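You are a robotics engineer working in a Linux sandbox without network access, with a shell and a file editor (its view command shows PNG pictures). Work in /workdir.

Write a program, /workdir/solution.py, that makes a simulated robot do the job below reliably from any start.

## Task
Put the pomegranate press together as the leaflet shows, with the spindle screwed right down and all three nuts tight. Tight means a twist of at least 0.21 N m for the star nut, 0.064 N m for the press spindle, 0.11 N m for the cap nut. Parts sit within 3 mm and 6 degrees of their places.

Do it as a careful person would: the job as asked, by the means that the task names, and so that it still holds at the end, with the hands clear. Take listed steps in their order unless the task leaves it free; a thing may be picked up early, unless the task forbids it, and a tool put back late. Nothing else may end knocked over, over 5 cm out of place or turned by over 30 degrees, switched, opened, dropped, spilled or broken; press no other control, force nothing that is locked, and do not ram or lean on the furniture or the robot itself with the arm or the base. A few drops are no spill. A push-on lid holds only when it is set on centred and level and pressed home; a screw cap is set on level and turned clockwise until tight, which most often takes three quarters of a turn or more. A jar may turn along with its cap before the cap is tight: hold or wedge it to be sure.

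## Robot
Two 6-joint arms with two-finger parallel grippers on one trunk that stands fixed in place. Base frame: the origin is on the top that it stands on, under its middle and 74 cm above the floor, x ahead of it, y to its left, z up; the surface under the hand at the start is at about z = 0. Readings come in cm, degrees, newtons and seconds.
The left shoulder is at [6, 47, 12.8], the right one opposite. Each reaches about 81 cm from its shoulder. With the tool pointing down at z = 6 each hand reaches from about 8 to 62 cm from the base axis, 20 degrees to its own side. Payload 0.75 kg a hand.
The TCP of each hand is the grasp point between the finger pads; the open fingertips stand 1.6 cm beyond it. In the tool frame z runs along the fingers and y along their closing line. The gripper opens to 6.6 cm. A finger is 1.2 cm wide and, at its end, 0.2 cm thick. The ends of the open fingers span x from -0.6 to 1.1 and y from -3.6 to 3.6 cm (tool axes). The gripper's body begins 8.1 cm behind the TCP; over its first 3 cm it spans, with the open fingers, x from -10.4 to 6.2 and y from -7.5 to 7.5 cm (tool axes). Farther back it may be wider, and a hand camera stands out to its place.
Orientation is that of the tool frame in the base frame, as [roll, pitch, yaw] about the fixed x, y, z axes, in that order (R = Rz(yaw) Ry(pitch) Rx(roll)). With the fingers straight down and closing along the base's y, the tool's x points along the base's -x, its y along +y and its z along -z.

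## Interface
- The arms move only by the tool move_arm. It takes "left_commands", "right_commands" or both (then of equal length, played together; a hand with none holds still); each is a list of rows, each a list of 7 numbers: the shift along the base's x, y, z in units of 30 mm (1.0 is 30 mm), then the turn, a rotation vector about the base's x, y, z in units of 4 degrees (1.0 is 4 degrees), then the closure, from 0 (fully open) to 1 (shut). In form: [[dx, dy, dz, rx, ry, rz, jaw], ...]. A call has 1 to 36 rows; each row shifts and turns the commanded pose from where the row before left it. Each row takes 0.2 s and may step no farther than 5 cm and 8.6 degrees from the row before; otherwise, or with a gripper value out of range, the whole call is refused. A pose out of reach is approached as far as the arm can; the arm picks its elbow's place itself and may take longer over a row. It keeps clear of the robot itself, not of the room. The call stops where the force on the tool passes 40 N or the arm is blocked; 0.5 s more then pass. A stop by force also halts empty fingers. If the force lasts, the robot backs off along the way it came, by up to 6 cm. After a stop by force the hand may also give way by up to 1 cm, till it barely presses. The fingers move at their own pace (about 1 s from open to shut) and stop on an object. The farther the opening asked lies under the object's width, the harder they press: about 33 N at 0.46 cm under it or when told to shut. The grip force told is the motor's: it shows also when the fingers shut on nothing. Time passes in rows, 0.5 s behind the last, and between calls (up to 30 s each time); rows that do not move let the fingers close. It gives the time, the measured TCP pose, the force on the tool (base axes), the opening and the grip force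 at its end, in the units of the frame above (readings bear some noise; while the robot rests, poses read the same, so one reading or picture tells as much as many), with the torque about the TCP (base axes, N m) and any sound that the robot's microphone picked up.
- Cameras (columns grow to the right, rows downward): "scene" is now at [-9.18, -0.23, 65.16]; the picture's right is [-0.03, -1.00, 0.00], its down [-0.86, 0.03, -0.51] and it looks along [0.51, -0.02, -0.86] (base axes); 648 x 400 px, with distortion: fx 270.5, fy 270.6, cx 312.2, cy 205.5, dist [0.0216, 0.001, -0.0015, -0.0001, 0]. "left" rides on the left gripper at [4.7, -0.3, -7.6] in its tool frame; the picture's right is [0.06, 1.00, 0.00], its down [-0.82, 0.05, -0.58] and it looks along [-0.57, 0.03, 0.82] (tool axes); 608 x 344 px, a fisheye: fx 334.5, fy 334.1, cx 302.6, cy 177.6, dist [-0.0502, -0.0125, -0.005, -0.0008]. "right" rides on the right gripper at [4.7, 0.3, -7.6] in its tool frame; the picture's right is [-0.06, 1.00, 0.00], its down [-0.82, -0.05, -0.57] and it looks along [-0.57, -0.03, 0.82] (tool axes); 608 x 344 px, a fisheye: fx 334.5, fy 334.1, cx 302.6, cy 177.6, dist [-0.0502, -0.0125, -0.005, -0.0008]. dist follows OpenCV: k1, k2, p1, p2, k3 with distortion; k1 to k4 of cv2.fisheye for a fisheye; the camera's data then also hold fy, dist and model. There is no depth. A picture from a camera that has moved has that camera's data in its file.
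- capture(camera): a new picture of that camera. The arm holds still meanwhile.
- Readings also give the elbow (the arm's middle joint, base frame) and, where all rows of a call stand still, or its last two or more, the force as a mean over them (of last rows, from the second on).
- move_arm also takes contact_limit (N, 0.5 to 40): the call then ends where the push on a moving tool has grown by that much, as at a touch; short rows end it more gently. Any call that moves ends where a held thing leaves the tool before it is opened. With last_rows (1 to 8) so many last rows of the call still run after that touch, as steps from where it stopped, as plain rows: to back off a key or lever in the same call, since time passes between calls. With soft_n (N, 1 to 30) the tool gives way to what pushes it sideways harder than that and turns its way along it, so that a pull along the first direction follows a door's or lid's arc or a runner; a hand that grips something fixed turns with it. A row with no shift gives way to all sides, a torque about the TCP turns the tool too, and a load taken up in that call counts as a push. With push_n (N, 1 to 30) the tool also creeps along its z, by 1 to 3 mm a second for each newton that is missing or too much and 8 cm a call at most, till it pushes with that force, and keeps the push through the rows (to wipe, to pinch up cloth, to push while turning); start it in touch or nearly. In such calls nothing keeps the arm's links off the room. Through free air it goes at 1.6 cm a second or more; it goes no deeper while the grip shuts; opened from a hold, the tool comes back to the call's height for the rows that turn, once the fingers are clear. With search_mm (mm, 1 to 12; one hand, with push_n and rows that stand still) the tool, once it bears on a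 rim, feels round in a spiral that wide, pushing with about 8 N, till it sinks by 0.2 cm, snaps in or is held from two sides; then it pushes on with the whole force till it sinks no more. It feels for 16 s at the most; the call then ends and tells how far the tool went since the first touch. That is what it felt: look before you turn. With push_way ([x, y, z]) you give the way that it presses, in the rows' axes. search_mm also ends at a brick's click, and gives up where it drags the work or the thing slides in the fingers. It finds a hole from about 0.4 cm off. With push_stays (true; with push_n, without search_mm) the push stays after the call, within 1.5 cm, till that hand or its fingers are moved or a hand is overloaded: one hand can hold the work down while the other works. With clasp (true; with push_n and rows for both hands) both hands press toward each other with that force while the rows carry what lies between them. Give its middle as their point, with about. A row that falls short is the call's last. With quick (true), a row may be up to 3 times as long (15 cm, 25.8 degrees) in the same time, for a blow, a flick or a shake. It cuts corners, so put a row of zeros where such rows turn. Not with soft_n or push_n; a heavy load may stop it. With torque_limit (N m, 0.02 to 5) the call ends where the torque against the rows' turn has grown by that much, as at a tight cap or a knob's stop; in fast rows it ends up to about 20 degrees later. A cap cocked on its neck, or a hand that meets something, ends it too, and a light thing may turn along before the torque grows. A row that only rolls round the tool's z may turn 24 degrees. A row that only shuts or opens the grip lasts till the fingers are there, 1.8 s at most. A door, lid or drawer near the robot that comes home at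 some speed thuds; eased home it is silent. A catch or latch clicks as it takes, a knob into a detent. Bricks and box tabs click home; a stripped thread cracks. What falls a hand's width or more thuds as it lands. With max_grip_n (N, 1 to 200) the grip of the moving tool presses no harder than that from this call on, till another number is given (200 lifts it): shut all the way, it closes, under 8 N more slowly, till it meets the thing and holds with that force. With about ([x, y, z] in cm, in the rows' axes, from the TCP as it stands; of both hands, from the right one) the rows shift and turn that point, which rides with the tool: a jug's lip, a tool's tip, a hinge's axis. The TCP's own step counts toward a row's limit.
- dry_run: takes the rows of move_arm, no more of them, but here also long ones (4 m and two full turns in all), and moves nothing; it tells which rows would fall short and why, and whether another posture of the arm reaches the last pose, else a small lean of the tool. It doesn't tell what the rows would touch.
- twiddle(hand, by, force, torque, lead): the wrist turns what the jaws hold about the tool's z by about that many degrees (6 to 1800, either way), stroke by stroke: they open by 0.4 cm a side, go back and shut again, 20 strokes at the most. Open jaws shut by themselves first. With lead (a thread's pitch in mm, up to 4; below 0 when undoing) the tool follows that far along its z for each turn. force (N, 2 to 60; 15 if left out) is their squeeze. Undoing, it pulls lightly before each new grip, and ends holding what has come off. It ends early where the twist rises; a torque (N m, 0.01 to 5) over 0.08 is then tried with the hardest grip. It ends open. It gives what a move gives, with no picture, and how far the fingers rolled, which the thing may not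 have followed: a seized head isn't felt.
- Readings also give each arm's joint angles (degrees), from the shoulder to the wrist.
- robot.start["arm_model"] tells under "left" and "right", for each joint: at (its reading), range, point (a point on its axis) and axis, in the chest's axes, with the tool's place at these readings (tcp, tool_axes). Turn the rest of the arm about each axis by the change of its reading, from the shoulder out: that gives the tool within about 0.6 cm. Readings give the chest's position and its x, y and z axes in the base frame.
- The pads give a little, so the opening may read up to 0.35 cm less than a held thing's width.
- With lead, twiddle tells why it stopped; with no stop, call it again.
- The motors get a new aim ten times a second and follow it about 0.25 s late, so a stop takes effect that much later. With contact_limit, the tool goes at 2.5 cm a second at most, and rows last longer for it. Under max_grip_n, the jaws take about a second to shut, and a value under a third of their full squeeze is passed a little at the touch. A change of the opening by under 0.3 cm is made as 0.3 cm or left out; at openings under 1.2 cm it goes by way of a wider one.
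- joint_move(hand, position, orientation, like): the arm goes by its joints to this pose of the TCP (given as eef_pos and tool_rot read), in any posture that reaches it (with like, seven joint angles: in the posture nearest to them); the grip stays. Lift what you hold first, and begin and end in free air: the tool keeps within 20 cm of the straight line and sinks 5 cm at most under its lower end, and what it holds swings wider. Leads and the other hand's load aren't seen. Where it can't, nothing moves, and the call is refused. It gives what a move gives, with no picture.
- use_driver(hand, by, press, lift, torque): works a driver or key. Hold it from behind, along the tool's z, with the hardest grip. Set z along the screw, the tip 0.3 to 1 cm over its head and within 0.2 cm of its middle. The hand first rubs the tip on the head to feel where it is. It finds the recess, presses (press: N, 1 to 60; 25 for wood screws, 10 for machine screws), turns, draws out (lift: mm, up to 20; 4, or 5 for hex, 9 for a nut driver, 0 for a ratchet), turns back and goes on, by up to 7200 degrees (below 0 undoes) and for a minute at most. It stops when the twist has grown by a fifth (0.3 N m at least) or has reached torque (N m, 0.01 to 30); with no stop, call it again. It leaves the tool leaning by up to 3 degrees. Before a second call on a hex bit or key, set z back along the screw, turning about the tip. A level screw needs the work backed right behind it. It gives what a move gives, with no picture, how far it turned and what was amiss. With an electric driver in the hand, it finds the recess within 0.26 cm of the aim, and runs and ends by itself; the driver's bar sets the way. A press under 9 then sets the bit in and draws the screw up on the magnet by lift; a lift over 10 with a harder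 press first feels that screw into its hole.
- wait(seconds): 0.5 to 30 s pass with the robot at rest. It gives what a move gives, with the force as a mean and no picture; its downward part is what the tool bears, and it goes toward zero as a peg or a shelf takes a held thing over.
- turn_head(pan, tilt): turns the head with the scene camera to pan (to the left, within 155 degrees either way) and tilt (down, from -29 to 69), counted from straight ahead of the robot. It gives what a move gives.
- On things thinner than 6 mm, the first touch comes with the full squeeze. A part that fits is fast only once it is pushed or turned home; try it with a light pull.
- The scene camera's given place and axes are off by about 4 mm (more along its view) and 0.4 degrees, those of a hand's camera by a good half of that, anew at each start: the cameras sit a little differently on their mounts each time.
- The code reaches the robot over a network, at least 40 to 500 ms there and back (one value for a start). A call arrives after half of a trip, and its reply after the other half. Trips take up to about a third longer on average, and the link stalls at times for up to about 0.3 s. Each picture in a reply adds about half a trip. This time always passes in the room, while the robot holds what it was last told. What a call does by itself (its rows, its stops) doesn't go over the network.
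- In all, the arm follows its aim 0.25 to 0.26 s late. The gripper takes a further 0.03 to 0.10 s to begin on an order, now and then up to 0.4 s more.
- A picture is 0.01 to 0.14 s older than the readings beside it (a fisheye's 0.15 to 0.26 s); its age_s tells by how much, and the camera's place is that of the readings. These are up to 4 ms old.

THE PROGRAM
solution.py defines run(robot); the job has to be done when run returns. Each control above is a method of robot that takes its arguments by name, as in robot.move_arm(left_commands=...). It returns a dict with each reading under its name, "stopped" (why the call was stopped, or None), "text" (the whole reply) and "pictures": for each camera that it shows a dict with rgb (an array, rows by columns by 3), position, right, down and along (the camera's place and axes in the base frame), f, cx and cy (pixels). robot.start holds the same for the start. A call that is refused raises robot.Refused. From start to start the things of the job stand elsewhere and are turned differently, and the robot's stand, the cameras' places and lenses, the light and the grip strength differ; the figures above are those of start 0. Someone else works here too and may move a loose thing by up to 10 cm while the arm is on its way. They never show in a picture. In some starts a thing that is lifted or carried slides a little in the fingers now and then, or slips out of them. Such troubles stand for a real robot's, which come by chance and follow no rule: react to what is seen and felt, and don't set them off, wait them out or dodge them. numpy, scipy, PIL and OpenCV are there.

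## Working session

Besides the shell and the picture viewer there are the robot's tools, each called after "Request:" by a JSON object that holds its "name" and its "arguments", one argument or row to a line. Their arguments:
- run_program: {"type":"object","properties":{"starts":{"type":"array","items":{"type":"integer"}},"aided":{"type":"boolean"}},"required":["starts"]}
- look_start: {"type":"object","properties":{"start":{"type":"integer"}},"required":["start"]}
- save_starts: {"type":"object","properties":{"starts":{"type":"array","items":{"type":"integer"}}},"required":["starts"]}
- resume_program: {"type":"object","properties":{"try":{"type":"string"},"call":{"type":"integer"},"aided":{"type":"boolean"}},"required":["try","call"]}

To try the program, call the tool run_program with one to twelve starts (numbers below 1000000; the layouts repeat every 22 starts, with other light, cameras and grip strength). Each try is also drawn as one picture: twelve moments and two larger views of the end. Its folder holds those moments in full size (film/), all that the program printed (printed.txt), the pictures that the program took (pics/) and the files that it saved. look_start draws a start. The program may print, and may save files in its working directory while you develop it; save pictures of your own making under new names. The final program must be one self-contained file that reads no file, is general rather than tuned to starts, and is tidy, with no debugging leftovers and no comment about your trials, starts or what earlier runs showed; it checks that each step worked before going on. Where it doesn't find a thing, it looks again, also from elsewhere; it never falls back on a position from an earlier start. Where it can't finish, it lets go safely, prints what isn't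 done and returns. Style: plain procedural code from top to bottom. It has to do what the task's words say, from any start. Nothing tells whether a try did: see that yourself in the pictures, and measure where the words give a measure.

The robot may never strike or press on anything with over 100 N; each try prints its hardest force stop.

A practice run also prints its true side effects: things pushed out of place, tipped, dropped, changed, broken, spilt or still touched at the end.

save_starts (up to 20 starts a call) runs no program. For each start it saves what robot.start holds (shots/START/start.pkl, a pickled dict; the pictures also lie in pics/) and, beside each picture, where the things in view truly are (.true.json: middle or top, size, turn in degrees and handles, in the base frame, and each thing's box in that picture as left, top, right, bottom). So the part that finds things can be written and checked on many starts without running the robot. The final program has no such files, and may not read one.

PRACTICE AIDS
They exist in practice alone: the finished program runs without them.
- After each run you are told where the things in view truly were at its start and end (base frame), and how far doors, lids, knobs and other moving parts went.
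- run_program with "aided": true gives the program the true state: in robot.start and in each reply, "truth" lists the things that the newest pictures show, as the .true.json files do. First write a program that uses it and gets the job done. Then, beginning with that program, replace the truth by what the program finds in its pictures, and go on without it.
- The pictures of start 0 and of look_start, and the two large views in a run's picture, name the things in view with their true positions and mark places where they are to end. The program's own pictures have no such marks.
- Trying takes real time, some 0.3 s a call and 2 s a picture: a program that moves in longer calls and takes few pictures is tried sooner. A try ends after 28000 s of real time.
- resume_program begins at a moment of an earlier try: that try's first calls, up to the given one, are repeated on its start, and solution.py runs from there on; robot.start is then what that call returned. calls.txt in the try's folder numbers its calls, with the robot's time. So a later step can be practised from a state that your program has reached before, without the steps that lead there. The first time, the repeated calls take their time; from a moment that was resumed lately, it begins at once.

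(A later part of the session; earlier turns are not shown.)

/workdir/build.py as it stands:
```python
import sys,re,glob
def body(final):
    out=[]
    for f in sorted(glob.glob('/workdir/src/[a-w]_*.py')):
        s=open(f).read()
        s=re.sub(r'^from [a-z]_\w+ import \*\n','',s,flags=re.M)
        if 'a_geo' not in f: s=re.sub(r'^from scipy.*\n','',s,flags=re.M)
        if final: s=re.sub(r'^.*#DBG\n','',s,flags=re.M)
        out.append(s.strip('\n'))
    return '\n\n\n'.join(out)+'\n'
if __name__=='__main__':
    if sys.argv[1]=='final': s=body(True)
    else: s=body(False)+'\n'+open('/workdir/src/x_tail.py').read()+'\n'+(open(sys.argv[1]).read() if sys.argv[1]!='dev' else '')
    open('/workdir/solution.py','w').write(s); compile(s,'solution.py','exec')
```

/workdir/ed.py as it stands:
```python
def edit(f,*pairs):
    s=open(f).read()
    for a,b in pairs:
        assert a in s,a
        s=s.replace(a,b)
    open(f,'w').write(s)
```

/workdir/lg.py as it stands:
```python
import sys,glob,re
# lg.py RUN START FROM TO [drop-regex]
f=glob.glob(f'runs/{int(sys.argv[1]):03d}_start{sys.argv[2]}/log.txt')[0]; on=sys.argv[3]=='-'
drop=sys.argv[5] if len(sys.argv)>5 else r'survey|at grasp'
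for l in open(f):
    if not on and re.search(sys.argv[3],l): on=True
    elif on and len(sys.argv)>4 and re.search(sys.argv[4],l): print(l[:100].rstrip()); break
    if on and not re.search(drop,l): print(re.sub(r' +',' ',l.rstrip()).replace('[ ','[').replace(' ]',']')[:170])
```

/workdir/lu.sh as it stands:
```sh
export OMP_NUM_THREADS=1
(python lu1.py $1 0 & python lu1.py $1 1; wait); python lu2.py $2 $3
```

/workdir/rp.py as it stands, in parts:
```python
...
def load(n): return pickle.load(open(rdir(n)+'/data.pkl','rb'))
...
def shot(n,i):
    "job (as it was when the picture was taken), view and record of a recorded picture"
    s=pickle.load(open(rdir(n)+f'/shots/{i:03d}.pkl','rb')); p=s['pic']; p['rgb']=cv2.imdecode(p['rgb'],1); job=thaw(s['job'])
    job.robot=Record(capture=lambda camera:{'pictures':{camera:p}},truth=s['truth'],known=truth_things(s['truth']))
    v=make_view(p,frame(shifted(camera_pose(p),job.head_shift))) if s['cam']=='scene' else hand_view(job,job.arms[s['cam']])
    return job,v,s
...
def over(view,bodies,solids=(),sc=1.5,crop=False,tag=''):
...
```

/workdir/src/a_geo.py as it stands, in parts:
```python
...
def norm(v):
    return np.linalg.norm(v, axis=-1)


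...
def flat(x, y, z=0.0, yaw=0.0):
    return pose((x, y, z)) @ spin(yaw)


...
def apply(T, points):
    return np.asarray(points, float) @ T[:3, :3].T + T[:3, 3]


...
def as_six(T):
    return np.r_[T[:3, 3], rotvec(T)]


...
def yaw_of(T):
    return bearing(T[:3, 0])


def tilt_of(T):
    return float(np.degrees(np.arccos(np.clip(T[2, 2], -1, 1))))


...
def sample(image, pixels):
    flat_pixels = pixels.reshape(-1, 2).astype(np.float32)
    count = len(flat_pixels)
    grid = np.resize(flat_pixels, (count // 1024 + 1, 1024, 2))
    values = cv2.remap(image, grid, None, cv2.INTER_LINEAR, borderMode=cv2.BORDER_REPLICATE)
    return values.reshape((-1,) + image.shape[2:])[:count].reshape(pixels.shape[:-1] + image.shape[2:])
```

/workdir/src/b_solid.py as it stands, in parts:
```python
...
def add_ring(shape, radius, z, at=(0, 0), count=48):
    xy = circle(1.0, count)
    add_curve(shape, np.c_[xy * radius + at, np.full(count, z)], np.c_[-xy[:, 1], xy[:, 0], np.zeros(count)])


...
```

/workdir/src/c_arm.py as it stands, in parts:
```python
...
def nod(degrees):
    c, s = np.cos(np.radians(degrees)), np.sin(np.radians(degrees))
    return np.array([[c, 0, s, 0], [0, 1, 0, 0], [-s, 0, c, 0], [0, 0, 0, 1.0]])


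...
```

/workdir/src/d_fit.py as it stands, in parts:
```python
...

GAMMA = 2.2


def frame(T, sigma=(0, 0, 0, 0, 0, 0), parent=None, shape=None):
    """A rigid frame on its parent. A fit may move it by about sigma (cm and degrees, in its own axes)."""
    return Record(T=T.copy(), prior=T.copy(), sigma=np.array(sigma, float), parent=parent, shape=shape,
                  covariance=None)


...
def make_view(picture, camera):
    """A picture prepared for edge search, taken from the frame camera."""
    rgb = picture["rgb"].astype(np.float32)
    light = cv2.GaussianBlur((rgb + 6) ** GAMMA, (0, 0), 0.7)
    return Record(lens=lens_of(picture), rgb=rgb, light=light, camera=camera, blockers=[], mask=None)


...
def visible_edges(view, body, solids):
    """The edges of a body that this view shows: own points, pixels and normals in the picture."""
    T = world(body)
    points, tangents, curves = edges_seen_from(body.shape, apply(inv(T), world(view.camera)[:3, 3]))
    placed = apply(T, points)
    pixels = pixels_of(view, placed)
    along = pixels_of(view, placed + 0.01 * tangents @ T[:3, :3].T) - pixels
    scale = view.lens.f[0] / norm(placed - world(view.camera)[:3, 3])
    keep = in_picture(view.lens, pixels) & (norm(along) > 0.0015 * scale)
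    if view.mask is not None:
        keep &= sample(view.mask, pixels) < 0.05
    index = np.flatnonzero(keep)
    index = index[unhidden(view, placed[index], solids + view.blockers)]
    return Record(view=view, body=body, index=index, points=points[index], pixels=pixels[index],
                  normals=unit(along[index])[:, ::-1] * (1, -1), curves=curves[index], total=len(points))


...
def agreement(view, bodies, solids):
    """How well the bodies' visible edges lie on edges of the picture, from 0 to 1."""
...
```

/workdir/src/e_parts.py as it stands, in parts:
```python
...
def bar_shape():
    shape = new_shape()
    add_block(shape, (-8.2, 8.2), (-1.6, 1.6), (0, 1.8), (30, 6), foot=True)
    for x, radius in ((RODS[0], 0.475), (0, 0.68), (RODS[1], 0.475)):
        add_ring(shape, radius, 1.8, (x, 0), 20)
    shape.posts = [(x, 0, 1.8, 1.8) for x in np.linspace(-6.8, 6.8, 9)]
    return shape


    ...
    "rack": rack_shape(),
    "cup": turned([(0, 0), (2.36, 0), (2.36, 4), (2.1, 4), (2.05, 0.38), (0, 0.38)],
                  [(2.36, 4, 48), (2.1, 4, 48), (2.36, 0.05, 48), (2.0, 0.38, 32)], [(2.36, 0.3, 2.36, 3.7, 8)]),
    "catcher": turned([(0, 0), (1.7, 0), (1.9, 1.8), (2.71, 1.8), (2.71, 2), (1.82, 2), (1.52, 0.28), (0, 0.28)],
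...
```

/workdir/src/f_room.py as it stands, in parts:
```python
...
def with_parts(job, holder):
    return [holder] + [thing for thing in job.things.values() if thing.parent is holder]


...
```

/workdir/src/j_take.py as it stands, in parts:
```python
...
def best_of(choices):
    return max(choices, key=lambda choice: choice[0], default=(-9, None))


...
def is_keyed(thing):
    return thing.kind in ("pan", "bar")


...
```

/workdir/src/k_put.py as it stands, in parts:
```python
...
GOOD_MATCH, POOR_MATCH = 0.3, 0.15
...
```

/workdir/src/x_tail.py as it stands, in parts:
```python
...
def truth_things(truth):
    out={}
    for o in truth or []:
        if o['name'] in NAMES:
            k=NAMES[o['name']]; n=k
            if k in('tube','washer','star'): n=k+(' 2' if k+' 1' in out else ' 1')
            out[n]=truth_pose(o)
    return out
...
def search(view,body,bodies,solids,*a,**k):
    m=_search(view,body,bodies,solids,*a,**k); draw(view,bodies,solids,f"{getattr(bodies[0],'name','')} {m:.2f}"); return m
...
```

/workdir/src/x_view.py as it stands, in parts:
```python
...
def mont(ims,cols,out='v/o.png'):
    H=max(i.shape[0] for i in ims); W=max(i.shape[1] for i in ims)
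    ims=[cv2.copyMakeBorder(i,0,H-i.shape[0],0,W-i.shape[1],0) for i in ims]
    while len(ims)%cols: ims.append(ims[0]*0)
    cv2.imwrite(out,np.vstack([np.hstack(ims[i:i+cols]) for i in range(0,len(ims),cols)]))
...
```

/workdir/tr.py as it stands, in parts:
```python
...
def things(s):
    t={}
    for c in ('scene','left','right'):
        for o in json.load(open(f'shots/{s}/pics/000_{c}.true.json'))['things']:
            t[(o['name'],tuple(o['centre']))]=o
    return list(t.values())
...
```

View /workdir/v/o.png

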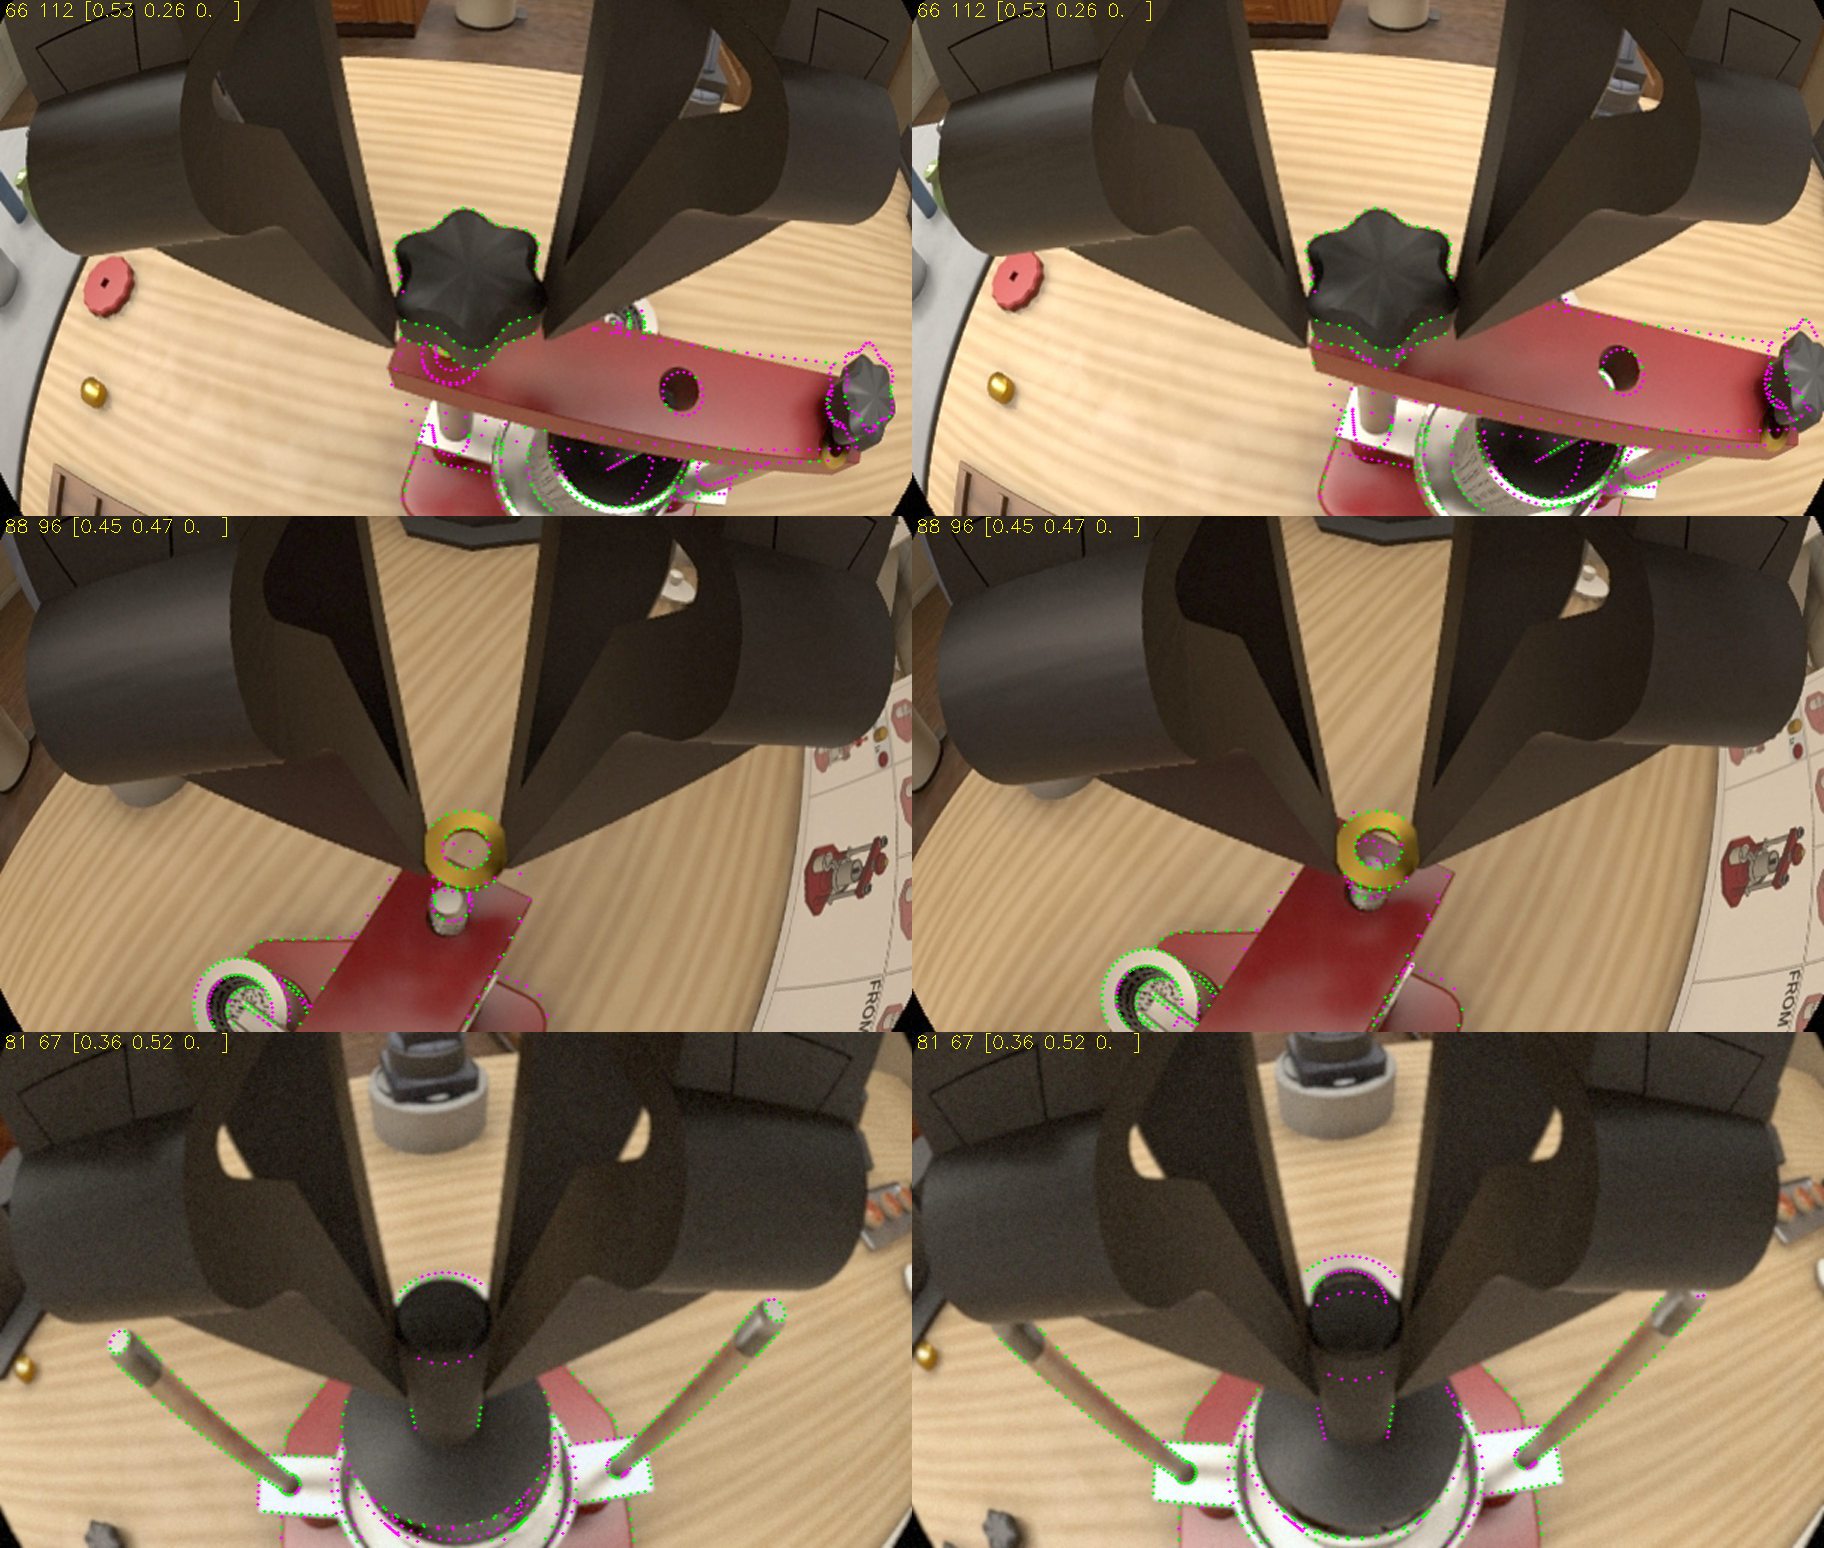

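```bash
cd /workdir && cp -r src old/src_before_focus && python - <<'E'
from ed import edit
edit('src/d_fit.py',
("""camera=camera, blockers=[], mask=None)""","""camera=camera, mask=None, focus=None)"""),
("""        keep &= sample(view.mask, pixels) < 0.05
""","""        keep &= sample(view.mask, pixels) < 0.05
    if view.focus is not None:
        keep &= (np.arange(len(points)) * 0.618 % 1) * norm(placed - view.focus) ** 2 < FOCUS_RANGE ** 2
"""),
("solids + view.blockers","solids"),
('''"""The edges of a body that this view shows: own points, pixels and normals in the picture."""''',
 '''"""The edges of a body that this view shows: own points, pixels and normals in the picture.

    Where the view has a focus, edges count the less the farther they are from it."""'''),
("GAMMA = 2.2\n","GAMMA = 2.2\nFOCUS_RANGE = 7.0\n"),
)
edit('src/e_parts.py',
("(0, 1.8), (30, 6), foot=True)","(0, 1.8), (60, 14), foot=True)"),
("add_ring(shape, radius, 1.8, (x, 0), 20)","add_ring(shape, radius, 1.8, (x, 0), 24)"),
("[(2.36, 4, 48), (2.1, 4, 48), (2.36, 0.05, 48), (2.0, 0.38, 32)], [(2.36, 0.3, 2.36, 3.7, 8)]","[(2.39, 4, 48), (2.13, 4, 48), (2.39, 0.05, 48), (2.03, 0.38, 32)], [(2.39, 0.3, 2.39, 3.7, 8)]"),
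("[(0, 0), (2.36, 0), (2.36, 4), (2.1, 4), (2.05, 0.38), (0, 0.38)]","[(0, 0), (2.39, 0), (2.39, 4), (2.13, 4), (2.08, 0.38), (0, 0.38)]"),
("3.07","3.095"),("2.84","2.865"),
)
E
grep -n "blockers" -r src *.py | head
cat > m1.py <<'E'
KINDS='cup catcher disc basket plunger tube bar washer star spindle grip cap'.split()
def held2(job,arm,view,radius,w1=.8):
    hold=arm.load.parent; start=hold.T; m=agreement(view,[arm.load],[]); found=[(m,m,start,0)]
    for sig,swing,w in [([.1,.05,.1,.5,.4,2],0,w1),([.2,.1,.2,1.5,3,3],0,.85*w1)]+[([.2,.1,.2,1.5,3,3],s,.7*w1) for s in (-7,7,-15,15,-25,25)]:
        if swing and max(f[1] for f in found[:3])>GOOD_MATCH: break
        hold.prior=hold.T=start@nod(swing); hold.sigma=np.array(sig)
        m=search(view,hold,[arm.load],[],radius); found.append((m*w,m,hold.T,len(found)))
    _,m,hold.T,k=best_of(found); hold.sigma=np.zeros(6); return m,k
def base2(job,arm,view,radius,sig,turns,fr,big=.12,small=.05):
    global FOCUS_RANGE; FOCUS_RANGE=fr
    base=job.things['base']; th=arm.load
    parts=[frame(t.T,[big if t.kind in ('catcher','basket','plunger','disc','cup') else small]*2+[.05,0,0,.5*is_keyed(t)],base,t.shape) for t in with_parts(job,base)[1:]]
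    base.prior=base.T=flat(*base.T[:2,3],0,yaw_of(base.T)); base.sigma=np.array(sig); view.focus=apply(base.T,(*th.seat[:2],th.spec.entry))
    m=search(view,base,[base]+parts,[arm.load],radius,turns); base.sigma=np.zeros(6); view.focus=None; return m
def mk(s1,s2,fr,w1=.8,**k):
    def f(j0,v0,job,v):
        a0=j0.arms['right']; held2(j0,a0,v0,.7,.95); base2(j0,a0,v0,.8,s1,(-6,-3,0,3,6),fr,**k)
        arm=job.arms['right']; arm.load.parent.T=a0.load.parent.T; job.things['base'].T=j0.things['base'].T
        h,n=held2(job,arm,v,.25,w1); b=base2(job,arm,v,.25,s2,(0,),fr,**k)
        return h,b,n
    return f
S1,S2=[.8,.8,.12,.25,.25,3],[.25,.25,.12,.25,.25,.5]
MODES=[mk(S1,S2,50),mk(S1,S2,7),mk(S1,S2,5),mk(S1,S2,7,.6)]
E
time sh lu.sh m1.py 1 .2
```

```text
solution.py:361:    return Record(lens=lens_of(picture), rgb=rgb, light=light, camera=camera, blockers=[], mask=None)
solution.py:391:    index = index[unhidden(view, placed[index], solids + view.blockers)]
cup      0 24 err [0.11 0.21 0.37] base [0.01 0.06 0.09] hand [ 0.08 -0.02] sd [0.13 0.07] info [0.36 0.44 0.  ]
cup      1 24 err [0.13 0.21 0.32] base [0.02 0.06 0.1 ] hand [ 0.09 -0.01] sd [0.11 0.06] info [0.36 0.42 0.  ]
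cup      2 24 err [0.14 0.22 0.3 ] base [0.03 0.06 0.11] hand [ 0.12 -0.01] sd [0.07 0.06] info [0.36 0.41 0.  ]
cup      3 24 err [0.13 0.21 0.32] base [0.02 0.06 0.1 ] hand [ 0.09 -0.01] sd [0.11 0.06] info [0.36 0.42 0.  ]
catcher  0 23 err [0.09 0.17 0.22] base [0.04 0.   0.05] hand [ 0.03 -0.04] sd [0.08 0.06] info [0.4  0.45 0.  ]
catcher  1 23 err [0.11 0.16 0.18] base [ 0.07 -0.    0.05] hand [ 0.04 -0.01] sd [0.08 0.07] info [0.4  0.42 0.  ]
catcher  2 23 err [0.11 0.17 0.19] base [0.04 0.03 0.06] hand [ 0.04 -0.04] sd [0.1  0.06] info [0.4  0.42 0.  ]
catcher  3 23 err [0.11 0.16 0.18] base [ 0.07 -0.    0.05] hand [ 0.04 -0.01] sd [0.08 0.07] info [0.4  0.42 0.  ]
disc     0 21 err [0.07 0.14 0.25] base [ 0.01 -0.03 -0.  ] hand [0.02 0.01] sd [0.07 0.07] info [0.44 0.48 0.  ]
disc     1 21 err [0.07 0.14 0.25] base [ 0.02 -0.02 -0.  ] hand [0.03 0.  ] sd [0.07 0.07] info [0.44 0.47 0.  ]
disc     2 21 err [0.07 0.17 0.25] base [ 0.03 -0.01 -0.01] hand [0.03 0.  ] sd [0.06 0.08] info [0.44 0.47 0.  ]
disc     3 21 err [0.07 0.14 0.25] base [ 0.02 -0.02 -0.  ] hand [0.03 0.  ] sd [0.07 0.07] info [0.44 0.47 0.  ]
basket   0 20 err [0.1  0.15 0.23] base [ 0.04 -0.03  0.06] hand [ 0.03 -0.01] sd [0.08 0.07] info [0.44 0.49 0.  ]
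basket   1 20 err [0.1  0.16 0.23] base [ 0.04 -0.02  0.05] hand [ 0.03 -0.02] sd [0.08 0.07] info [0.44 0.48 0.  ]
basket   2 20 err [0.11 0.21 0.22] base [ 0.03 -0.04  0.07] hand [ 0.03 -0.03] sd [0.08 0.08] info [0.44 0.47 0.  ]
basket   3 20 err [0.1  0.16 0.23] base [ 0.04 -0.02  0.05] hand [ 0.03 -0.02] sd [0.08 0.07] info [0.41 0.48 0.  ]
plunger  0 19 err [0.07 0.16 0.31] base [0.   0.04 0.03] hand [ 0.02 -0.02] sd [0.09 0.07] info [0.37 0.52 0.  ]
plunger  1 19 err [0.08 0.17 0.33] base [0.01 0.04 0.03] hand [ 0.03 -0.03] sd [0.09 0.06] info [0.37 0.52 0.  ]
plunger  2 19 err [0.08 0.18 0.34] base [0.01 0.03 0.04] hand [ 0.03 -0.03] sd [0.1  0.06] info [0.37 0.48 0.  ]
plunger  3 19 err [0.08 0.16 0.22] base [0.01 0.03 0.03] hand [ 0.03 -0.03] sd [0.07 0.06] info [0.35 0.52 0.  ]
tube     0 37 err [0.09 0.17 0.44] base [ 0.02  0.04 -0.04] hand [-0.07 -0.03] sd [0.09 0.07] info [0.36 0.52 0.  ]
tube     1 37 err [0.1  0.18 0.22] base [ 0.04  0.04 -0.03] hand [-0.06 -0.03] sd [0.08 0.06] info [0.36 0.52 0.  ]
tube     2 37 err [0.1  0.17 0.19] base [ 0.02  0.03 -0.01] hand [-0.06 -0.03] sd [0.08 0.06] info [0.36 0.5  0.  ]
tube     3 37 err [0.1  0.18 0.22] base [ 0.04  0.04 -0.03] hand [-0.06 -0.03] sd [0.08 0.06] info [0.36 0.52 0.  ]
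bar      0 18 err [0.11 0.22 0.3 ] base [ 0.    0.   -0.02] hand [-0.06 -0.01] sd [0.11 0.08] info [0.57 0.53 0.  ]
bar      1 18 err [0.24 0.3  0.31] base [ 0.11  0.01 -0.01] hand [-0.11 -0.01] sd [0.18 0.09] info [0.57 0.49 0.  ]
bar      2 18 err [0.23 0.32 0.35] base [ 0.08  0.01 -0.02] hand [-0.09 -0.01] sd [0.19 0.1 ] info [0.57 0.49 0.  ]
bar      3 18 err [0.24 0.3  0.31] base [ 0.11  0.01 -0.01] hand [-0.11 -0.01] sd [0.18 0.09] info [0.57 0.49 0.  ]
washer   0 39 err [0.09 0.2  0.23] base [ 0.03 -0.01 -0.06] hand [-0.04 -0.03] sd [0.1  0.07] info [0.37 0.49 0.  ]
washer   1 39 err [0.09 0.22 0.25] base [ 0.02 -0.02 -0.06] hand [-0.05 -0.02] sd [0.1  0.07] info [0.37 0.46 0.  ]
washer   2 39 err [0.08 0.16 0.23] base [ 0.02 -0.02 -0.06] hand [-0.04 -0.02] sd [0.08 0.06] info [0.37 0.43 0.  ]
washer   3 39 err [0.09 0.22 0.25] base [ 0.02 -0.02 -0.06] hand [-0.05 -0.02] sd [0.1  0.07] info [0.37 0.46 0.  ]
star     0 27 err [0.09 0.14 0.18] base [0.03 0.03 0.05] hand [ 0.02 -0.02] sd [0.06 0.07] info [0.47 0.47 0.  ]
star     1 27 err [0.09 0.14 0.19] base [0.02 0.02 0.05] hand [ 0.02 -0.02] sd [0.06 0.07] info [0.47 0.45 0.  ]
star     2 27 err [0.09 0.15 0.19] base [0.03 0.03 0.04] hand [ 0.02 -0.02] sd [0.06 0.07] info [0.47 0.43 0.  ]
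star     3 27 err [0.09 0.14 0.19] base [0.02 0.02 0.05] hand [ 0.02 -0.02] sd [0.06 0.07] info [0.47 0.45 0.  ]
spindle  0 31 err [0.37 1.6  1.87] base [ 0.03 -0.01 -0.  ] hand [0.04 0.06] sd [0.48 0.66] info [0.25 0.24 0.  ]
spindle  1 31 err [0.37 1.54 1.73] base [-0.1  -0.01 -0.  ] hand [0.06 0.02] sd [0.45 0.66] info [0.25 0.25 0.  ]
spindle  2 31 err [0.41 1.52 1.88] base [-0.06 -0.03 -0.  ] hand [ 0.06 -0.01] sd [0.43 0.66] info [0.25 0.25 0.  ]
spindle  3 31 err [0.37 1.54 1.73] base [-0.1  -0.01 -0.  ] hand [0.06 0.02] sd [0.45 0.66] info [0.25 0.25 0.  ]
grip     0 7 err [0.15 0.17 0.18] base [0.1  0.01 0.08] hand [ 0.06 -0.04] sd [0.1  0.08] info [0.4  0.52 0.  ]
grip     1 7 err [0.13 0.17 0.2 ] base [0.07 0.01 0.07] hand [ 0.07 -0.03] sd [0.1  0.07] info [0.4  0.44 0.  ]
grip     2 7 err [0.13 0.16 0.16] base [0.08 0.01 0.08] hand [ 0.03 -0.01] sd [0.09 0.08] info [0.4  0.43 0.  ]
grip     3 7 err [0.13 0.17 0.2 ] base [0.1  0.   0.07] hand [ 0.07 -0.06] sd [0.1  0.07] info [0.4  0.44 0.  ]
cap      0 3 err [0.09 0.1  0.1 ] base [0.06 0.05 0.1 ] hand [-0.05 -0.06] sd [0.06 0.04] info [0.34 0.35 0.  ]
cap      1 3 err [0.09 0.11 0.11] base [0.06 0.05 0.11] hand [-0.03 -0.06] sd [0.06 0.06] info [0.34 0.35 0.  ]
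cap      2 3 err [0.09 0.11 0.11] base [0.07 0.05 0.09] hand [-0.03 -0.07] sd [0.06 0.06] info [0.34 0.34 0.  ]
cap      3 3 err [0.09 0.11 0.11] base [0.06 0.05 0.11] hand [-0.03 -0.06] sd [0.06 0.06] info [0.34 0.35 0.  ]
bar 21 70 77 [  0.02  -0.12  -0.21  -1.4  178.77  -0.19   0.4    1.     0.17   0.57   0.42   0.  ]
bar 21 76 81 [  0.01   0.22  -0.09  -0.85 179.61   0.01   0.02   0.     0.07   0.56   0.4    0.  ]
bar 21 81 89 [ -0.04  -0.19   0.17  -1.19 179.27  -0.17  -0.11   0.     1.18   0.53   0.4    0.  ]
bar 23 88 89 [ -0.11   0.3    0.04  -0.27 175.48   0.07  -0.11   0.    -3.27   0.59   0.39   0.  ]
bar 23 88 86 [ -0.07   0.23  -0.06   1.28 179.52  -0.41   0.1    0.    -1.88   0.57   0.44   0.  ]
bar 23 93 82 [  0.02  -0.29   0.05  -1.12 179.07  -0.12  -0.11   0.     1.03   0.5    0.44   0.  ]
bar 23 95 92 [ -0.08  -0.3    0.   182.53 176.24   0.19  -0.16   0.     0.22   0.62   0.58   0.  ]
bar 23 95 101 [ -0.13  -0.2   -0.03 181.58 178.7    0.7   -0.42   0.     0.25   0.58   0.58   0.  ]
bar 23 95 90 [ -0.14  -0.23  -0.07 182.42 178.57   0.9    0.03   0.     0.02   0.52   0.57   0.  ]
bar 23 95 99 [ -0.07  -0.26  -0.02 181.53 179.42   0.08   0.25   0.     0.43   0.6    0.57   0.  ]
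bar 23 101 94 [  0.04  -0.15   0.18   0.09 179.44  -0.51   0.01   0.     1.02   0.63   0.45   0.  ]
basket 21 76 57 [  1.38   0.22  -0.06  -1.75 178.87   0.04  -0.81   3.     0.     0.14   0.34   0.  ]
basket 23 97 43 [ -0.05   0.14  -0.17 103.84 152.93  -0.83  -0.38   2.    -0.     0.36   0.55   0.  ]
cup 21 66 16 [  0.38   0.22  -0.02  60.37 179.34  -0.49   0.07   2.     0.     0.32   0.44   0.  ]
cup 23 100 16 [  0.09   0.25   0.   -44.86 150.36  -0.6    0.36   1.    -0.     0.44   0.4    0.  ]
cup 23 101 16 [  0.03  -0.32  -0.03  74.99 179.33  -0.44  -0.04   0.    -0.     0.36   0.37   0.  ]
disc 23 89 54 [ -0.04   0.19  -0.16 224.54 179.69  -0.47   0.31   1.     0.     0.4    0.47   0.  ]
disc 23 104 60 [ -1.16   0.2    0.15 225.29 176.99 -13.74  -0.09  19.     0.     0.22   0.43   0.  ]
plunger 23 93 64 [ -0.07   0.32   0.08 119.6  179.6   -0.47  -0.01   1.     0.     0.37   0.46   1.  ]
plunger 23 95 66 [  0.74   0.21   0.07 -29.7  154.85   0.36  -0.33   5.     0.     0.25   0.5    0.  ]
spindle 23 89 125 [  0.06   0.26  -0.26  74.33 112.94   1.9   -0.62   1.     0.     0.25   0.23   0.  ]
spindle 23 89 150 [  0.1    0.34  -0.06 149.79 134.8   -0.24   0.34   5.    -0.     0.22   0.36   0.  ]
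spindle 23 89 163 [ -0.03   0.01   1.6  164.28 133.95  -0.6   -0.07   3.    -0.     0.23   0.21   0.  ]
spindle 23 89 172 [ -0.    -0.02   1.42 164.26 134.63  -1.79  -0.02   3.    -0.     0.24   0.21   0.  ]
spindle 23 89 181 [  0.05   0.3    0.09 150.81 134.91  -0.56   0.15   1.    -0.     0.26   0.3    0.  ]
spindle 23 89 185 [ -0.     0.01   1.46 163.8  137.55  -2.58   0.36   3.    -0.     0.25   0.19   0.  ]
spindle 23 89 127 [ -0.04   1.53  -0.17  84.55 112.27  -0.34   0.61   1.     0.     0.28   0.34   0.  ]
spindle 23 89 152 [ -0.     0.06   1.59 164.95 132.59   1.53  -0.37   8.    -0.     0.22   0.21   0.  ]
spindle 23 89 161 [ -0.    -0.02   1.4  163.54 133.1   -0.58  -0.01   3.    -0.     0.23   0.23   0.  ]
spindle 23 89 170 [  0.04   0.27  -0.01 150.51 133.22   1.36   0.32   2.    -0.     0.24   0.28   0.  ]
spindle 23 89 174 [  0.03  -0.01   1.73 166.14 136.25  -1.52  -0.02   2.    -0.     0.22   0.18   0.  ]
spindle 23 89 183 [  0.04   0.07   1.47 163.75 134.24  -0.56   0.2    6.    -0.     0.2    0.2    0.  ]
spindle 23 93 151 [ -0.06  -0.42   0.54 -64.11 122.18  -0.02  -0.02   6.     0.     0.22   0.22   0.  ]
spindle 23 93 160 [  0.05   0.28   0.01 -74.55 123.34   1.69  -0.4    2.     0.     0.25   0.2    0.  ]
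spindle 23 93 164 [ -0.05  -0.77   0.71 -63.71 125.81  -2.46   0.57   1.     0.     0.26   0.25   0.  ]
spindle 23 93 149 [  0.04   0.23  -0.18 -73.6  123.13   1.62  -2.03   2.     0.     0.24   0.18   0.  ]
spindle 23 93 153 [ -0.11  -0.81   0.83 -62.19 125.29  -1.57   1.7    5.     0.     0.26   0.25   0.  ]
spindle 23 93 162 [ -0.08  -0.76   0.76 -62.78 124.    -1.57   1.04   1.     0.     0.2    0.25   0.  ]
spindle 23 93 171 [  0.06   0.44   0.02 -74.08 124.61   0.68   0.04   2.     0.     0.23   0.22   0.  ]
spindle 23 100 141 [ -1.9    0.48   0.12 269.8  125.91  -0.91  -1.25   4.    -0.     0.15   0.21   1.  ]
spindle 23 101 175 [ -1.87   0.31  -0.02 255.36 139.88  -0.47  -0.28  14.     0.     0.26   0.41   0.  ]
spindle 23 101 140 [ -1.56   1.03   0.04 261.51 124.52   0.43  -0.3  179.     0.     0.21   0.25   0.  ]
tube 23 93 70 [ -0.04  -0.16   0.14 238.82 150.36  -0.39  -0.34   0.     0.     0.32   0.33   0.  ]
washer 21 81 101 [ -0.01   0.21   0.06 119.16 179.54   0.33   0.27   1.     0.     0.33   0.44   0.  ]
washer 21 81 95 [ -0.1   -0.14  -0.19 -14.96 160.11  -0.19   0.22   0.     0.     0.29   0.48   0.  ]
washer 23 88 96 [ -0.02   0.24  -0.04  32.55 179.66   0.01   0.38   1.    -0.     0.42   0.41   0.  ]
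washer 23 103 103 [ -0.12  -0.17   0.14 225.34 176.4   -2.44   0.24   1.     0.     0.29   0.4    0.  ]
washer 23 103 105 [ -0.08  -0.18   0.15 225.75 174.42  -2.14   0.28   3.     0.     0.31   0.39   0.  ]grep: src/__pycache__/d_fit.cpython-313.pyc: binary file matches

real	5m0.969s
user	9m34.218s
sys	0m2.108s
```

```bash
cd /workdir && python lg.py 23 98 '== star 2' '== spindle' 'survey' | head -30; python - <<'E'
import pickle
print([i for i in pickle.load(open('/workdir/v/lineups.pkl','rb')) if i[2]=='spindle' and i[1] in (98,100,101,103) or i[2]=='spindle' and i[0]<23])
E
cat > q1.py <<'E'
exec(open('rp.py').read())
ims=[]
for run,st,i in eval(sys.argv[1]):
    job,v,s=shot((run,st),i); arm=job.arms['right']; B=job.things['base']
    T=truth_things(s['truth']); print(st,i,round(tilt_of(arm.hand.T)),as_six(arm.load.parent.T),[o for o in s['truth'] if 'spindle' in o['name']])
    ims.append(over(v,[arm.load],tag=f'{st} {i}',sc=1.5))
mont(ims,2,'v/o.png')
E
python q1.py '((23,89,149),(23,93,159),(23,101,174),(23,103,140))'
```

```text
== star 2 call 684 shot 118 t=1444.1
 grasp 2.52
 look 0.26 0.48 [0.75 0.02 -0.02] -7
 look 0.35 0.6 [0.03 0.13 0.03] -3
 look 0.28 0.26 [0.15 0.07 0.1] 0
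 at grasp [-0.32 0.03 -0.1] [-0.15 -0.18 0.18 -0.51 0.25 0.15]
 gap 2.43 32.9
 line up 0.32 0.27 [0.38 0.01 0.88 0.51 -0.27 -0.23]
 est-true (mid) [-0.08 -0.03 -0.05] tilt 0.9 0.0 yaw
 down 3.0 0.13 3.05 [0.13 0.01] [-1.8, -1.5, 0.6]
 down 1.2 0 1.7 [0.01 -0.06] [1.3, 3.7, 2.2]
 down 1.2 0.22 1.1 [0.13 -0.02] [-2.8, -5.9, 2.7]
 seated 0.20@0.52 0.42@0.94 0.42@0.95 [0.02 -0.01] | true [0.15 0.01 14.8] tilt 0 yaw 150 base [24.2 -8.2 -67.]
 seated 0.41@0.88 0.42@0.90 0.42@0.91 [-0.01 -0.03] | true [0.15 0.01 14.8] tilt 0 yaw 150 base [24.2 -8.2 -67.]
 seated 0.24@0.63 0.43@0.97 0.43@0.98 [-0.01 -0.02] | true [0.15 0.01 14.8] tilt 0 yaw 150 base [24.2 -8.2 -67.]
 stroke 149 2.48 0.02 [0.2, -0.1, 0.8] 7.4
 stroke 149 2.51 0.04 [3.1, 6.5, 2.6] 6.6
 stroke 150 2.48 -0.01 [0.7, 3.3, 3.4] 6.3
 stroke 149 2.51 0.03 [-1.7, -2.7, 0.2] 6.6
 stroke 149 2.51 0.01 [-0.2, 3.9, 0.2] 7.1
 stroke 150 2.51 0.04 [2.1, 6.6, 6.8] 7.0
 stroke 149 2.51 0.06 [0.1, 2.6, 2.8] 6.9
 stroke -45 2.51 -0.11 [-1.4, -1.8, 0.1] 7.2
 seated 0.31@-0.12 0.30@-0.12 0.14@0.87 [0. -0.03] | true [0.15 0.01 13.8] tilt 0 yaw 101 base [24.2 -8.2 -67.]
 seated 0.32@-0.12 0.30@-0.07 0.13@0.57 [-0.02 0.] | true [0.15 0.01 13.8] tilt 0 yaw 101 base [24.2 -8.2 -67.]
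 tighten 0.18 [0.12 0.12 0.15 0.17 0.22] 2.43 [1.0, 0.1, 11.8] 32.8
 seated 0.37@-0.14 0.37@-0.10 0.16@0.66 [-0. -0.02] | true [0.15 0.01 13.8] tilt 0 yaw 91 base [24.2 -8.2 -67.]
== spindle call 789 shot 129 t=1661.8
[(21, 68, 'spindle', 118, 119), (21, 73, 'spindle', 134, 135), (21, 76, 'spindle', 124, 125), (21, 81, 'spindle', 132, 133), (21, 83, 'spindle', 130, 131), (23, 100, 'spindle', 140, 141), (23, 101, 'spindle', 139, 140), (23, 101, 'spindle', 174, 175), (23, 103, 'spindle', 140, 141), (23, 98, 'spindle', 122, 123)]
89 149 136 [0.32 0.03 0.79 1.41 0.15 0.55] [{'name': 'press spindle', 'centre': [30.1, -10.3, 23.5], 'size': [2.6, 2.6, 8.2], 'yaw': 142.0, 'tilt': 3, 'foot_top_z': [19.3, 27.6]}]
93 159 125 [0.3 0.  0.9 0.  0.  0. ] [{'name': 'press spindle', 'centre': [31.7, -12.5, 23.6], 'size': [2.6, 2.6, 8.2], 'yaw': -111.0, 'tilt': 0, 'foot_top_z': [19.5, 27.7]}]
101 174 126 [0.3 0.  0.9 0.  0.  0. ] [{'name': 'press spindle', 'centre': [35.5, -11.1, 25.1], 'size': [2.6, 2.6, 8.2], 'yaw': -76.0, 'tilt': 1, 'foot_top_z': [21.0, 29.2]}]
103 140 135 [0.3 0.  0.9 0.  0.  0. ] [{'name': 'press spindle', 'centre': [30.9, -11.1, 23.6], 'size': [2.6, 2.6, 8.2], 'yaw': 48.0, 'tilt': 2, 'foot_top_z': [19.5, 27.7]}]
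```

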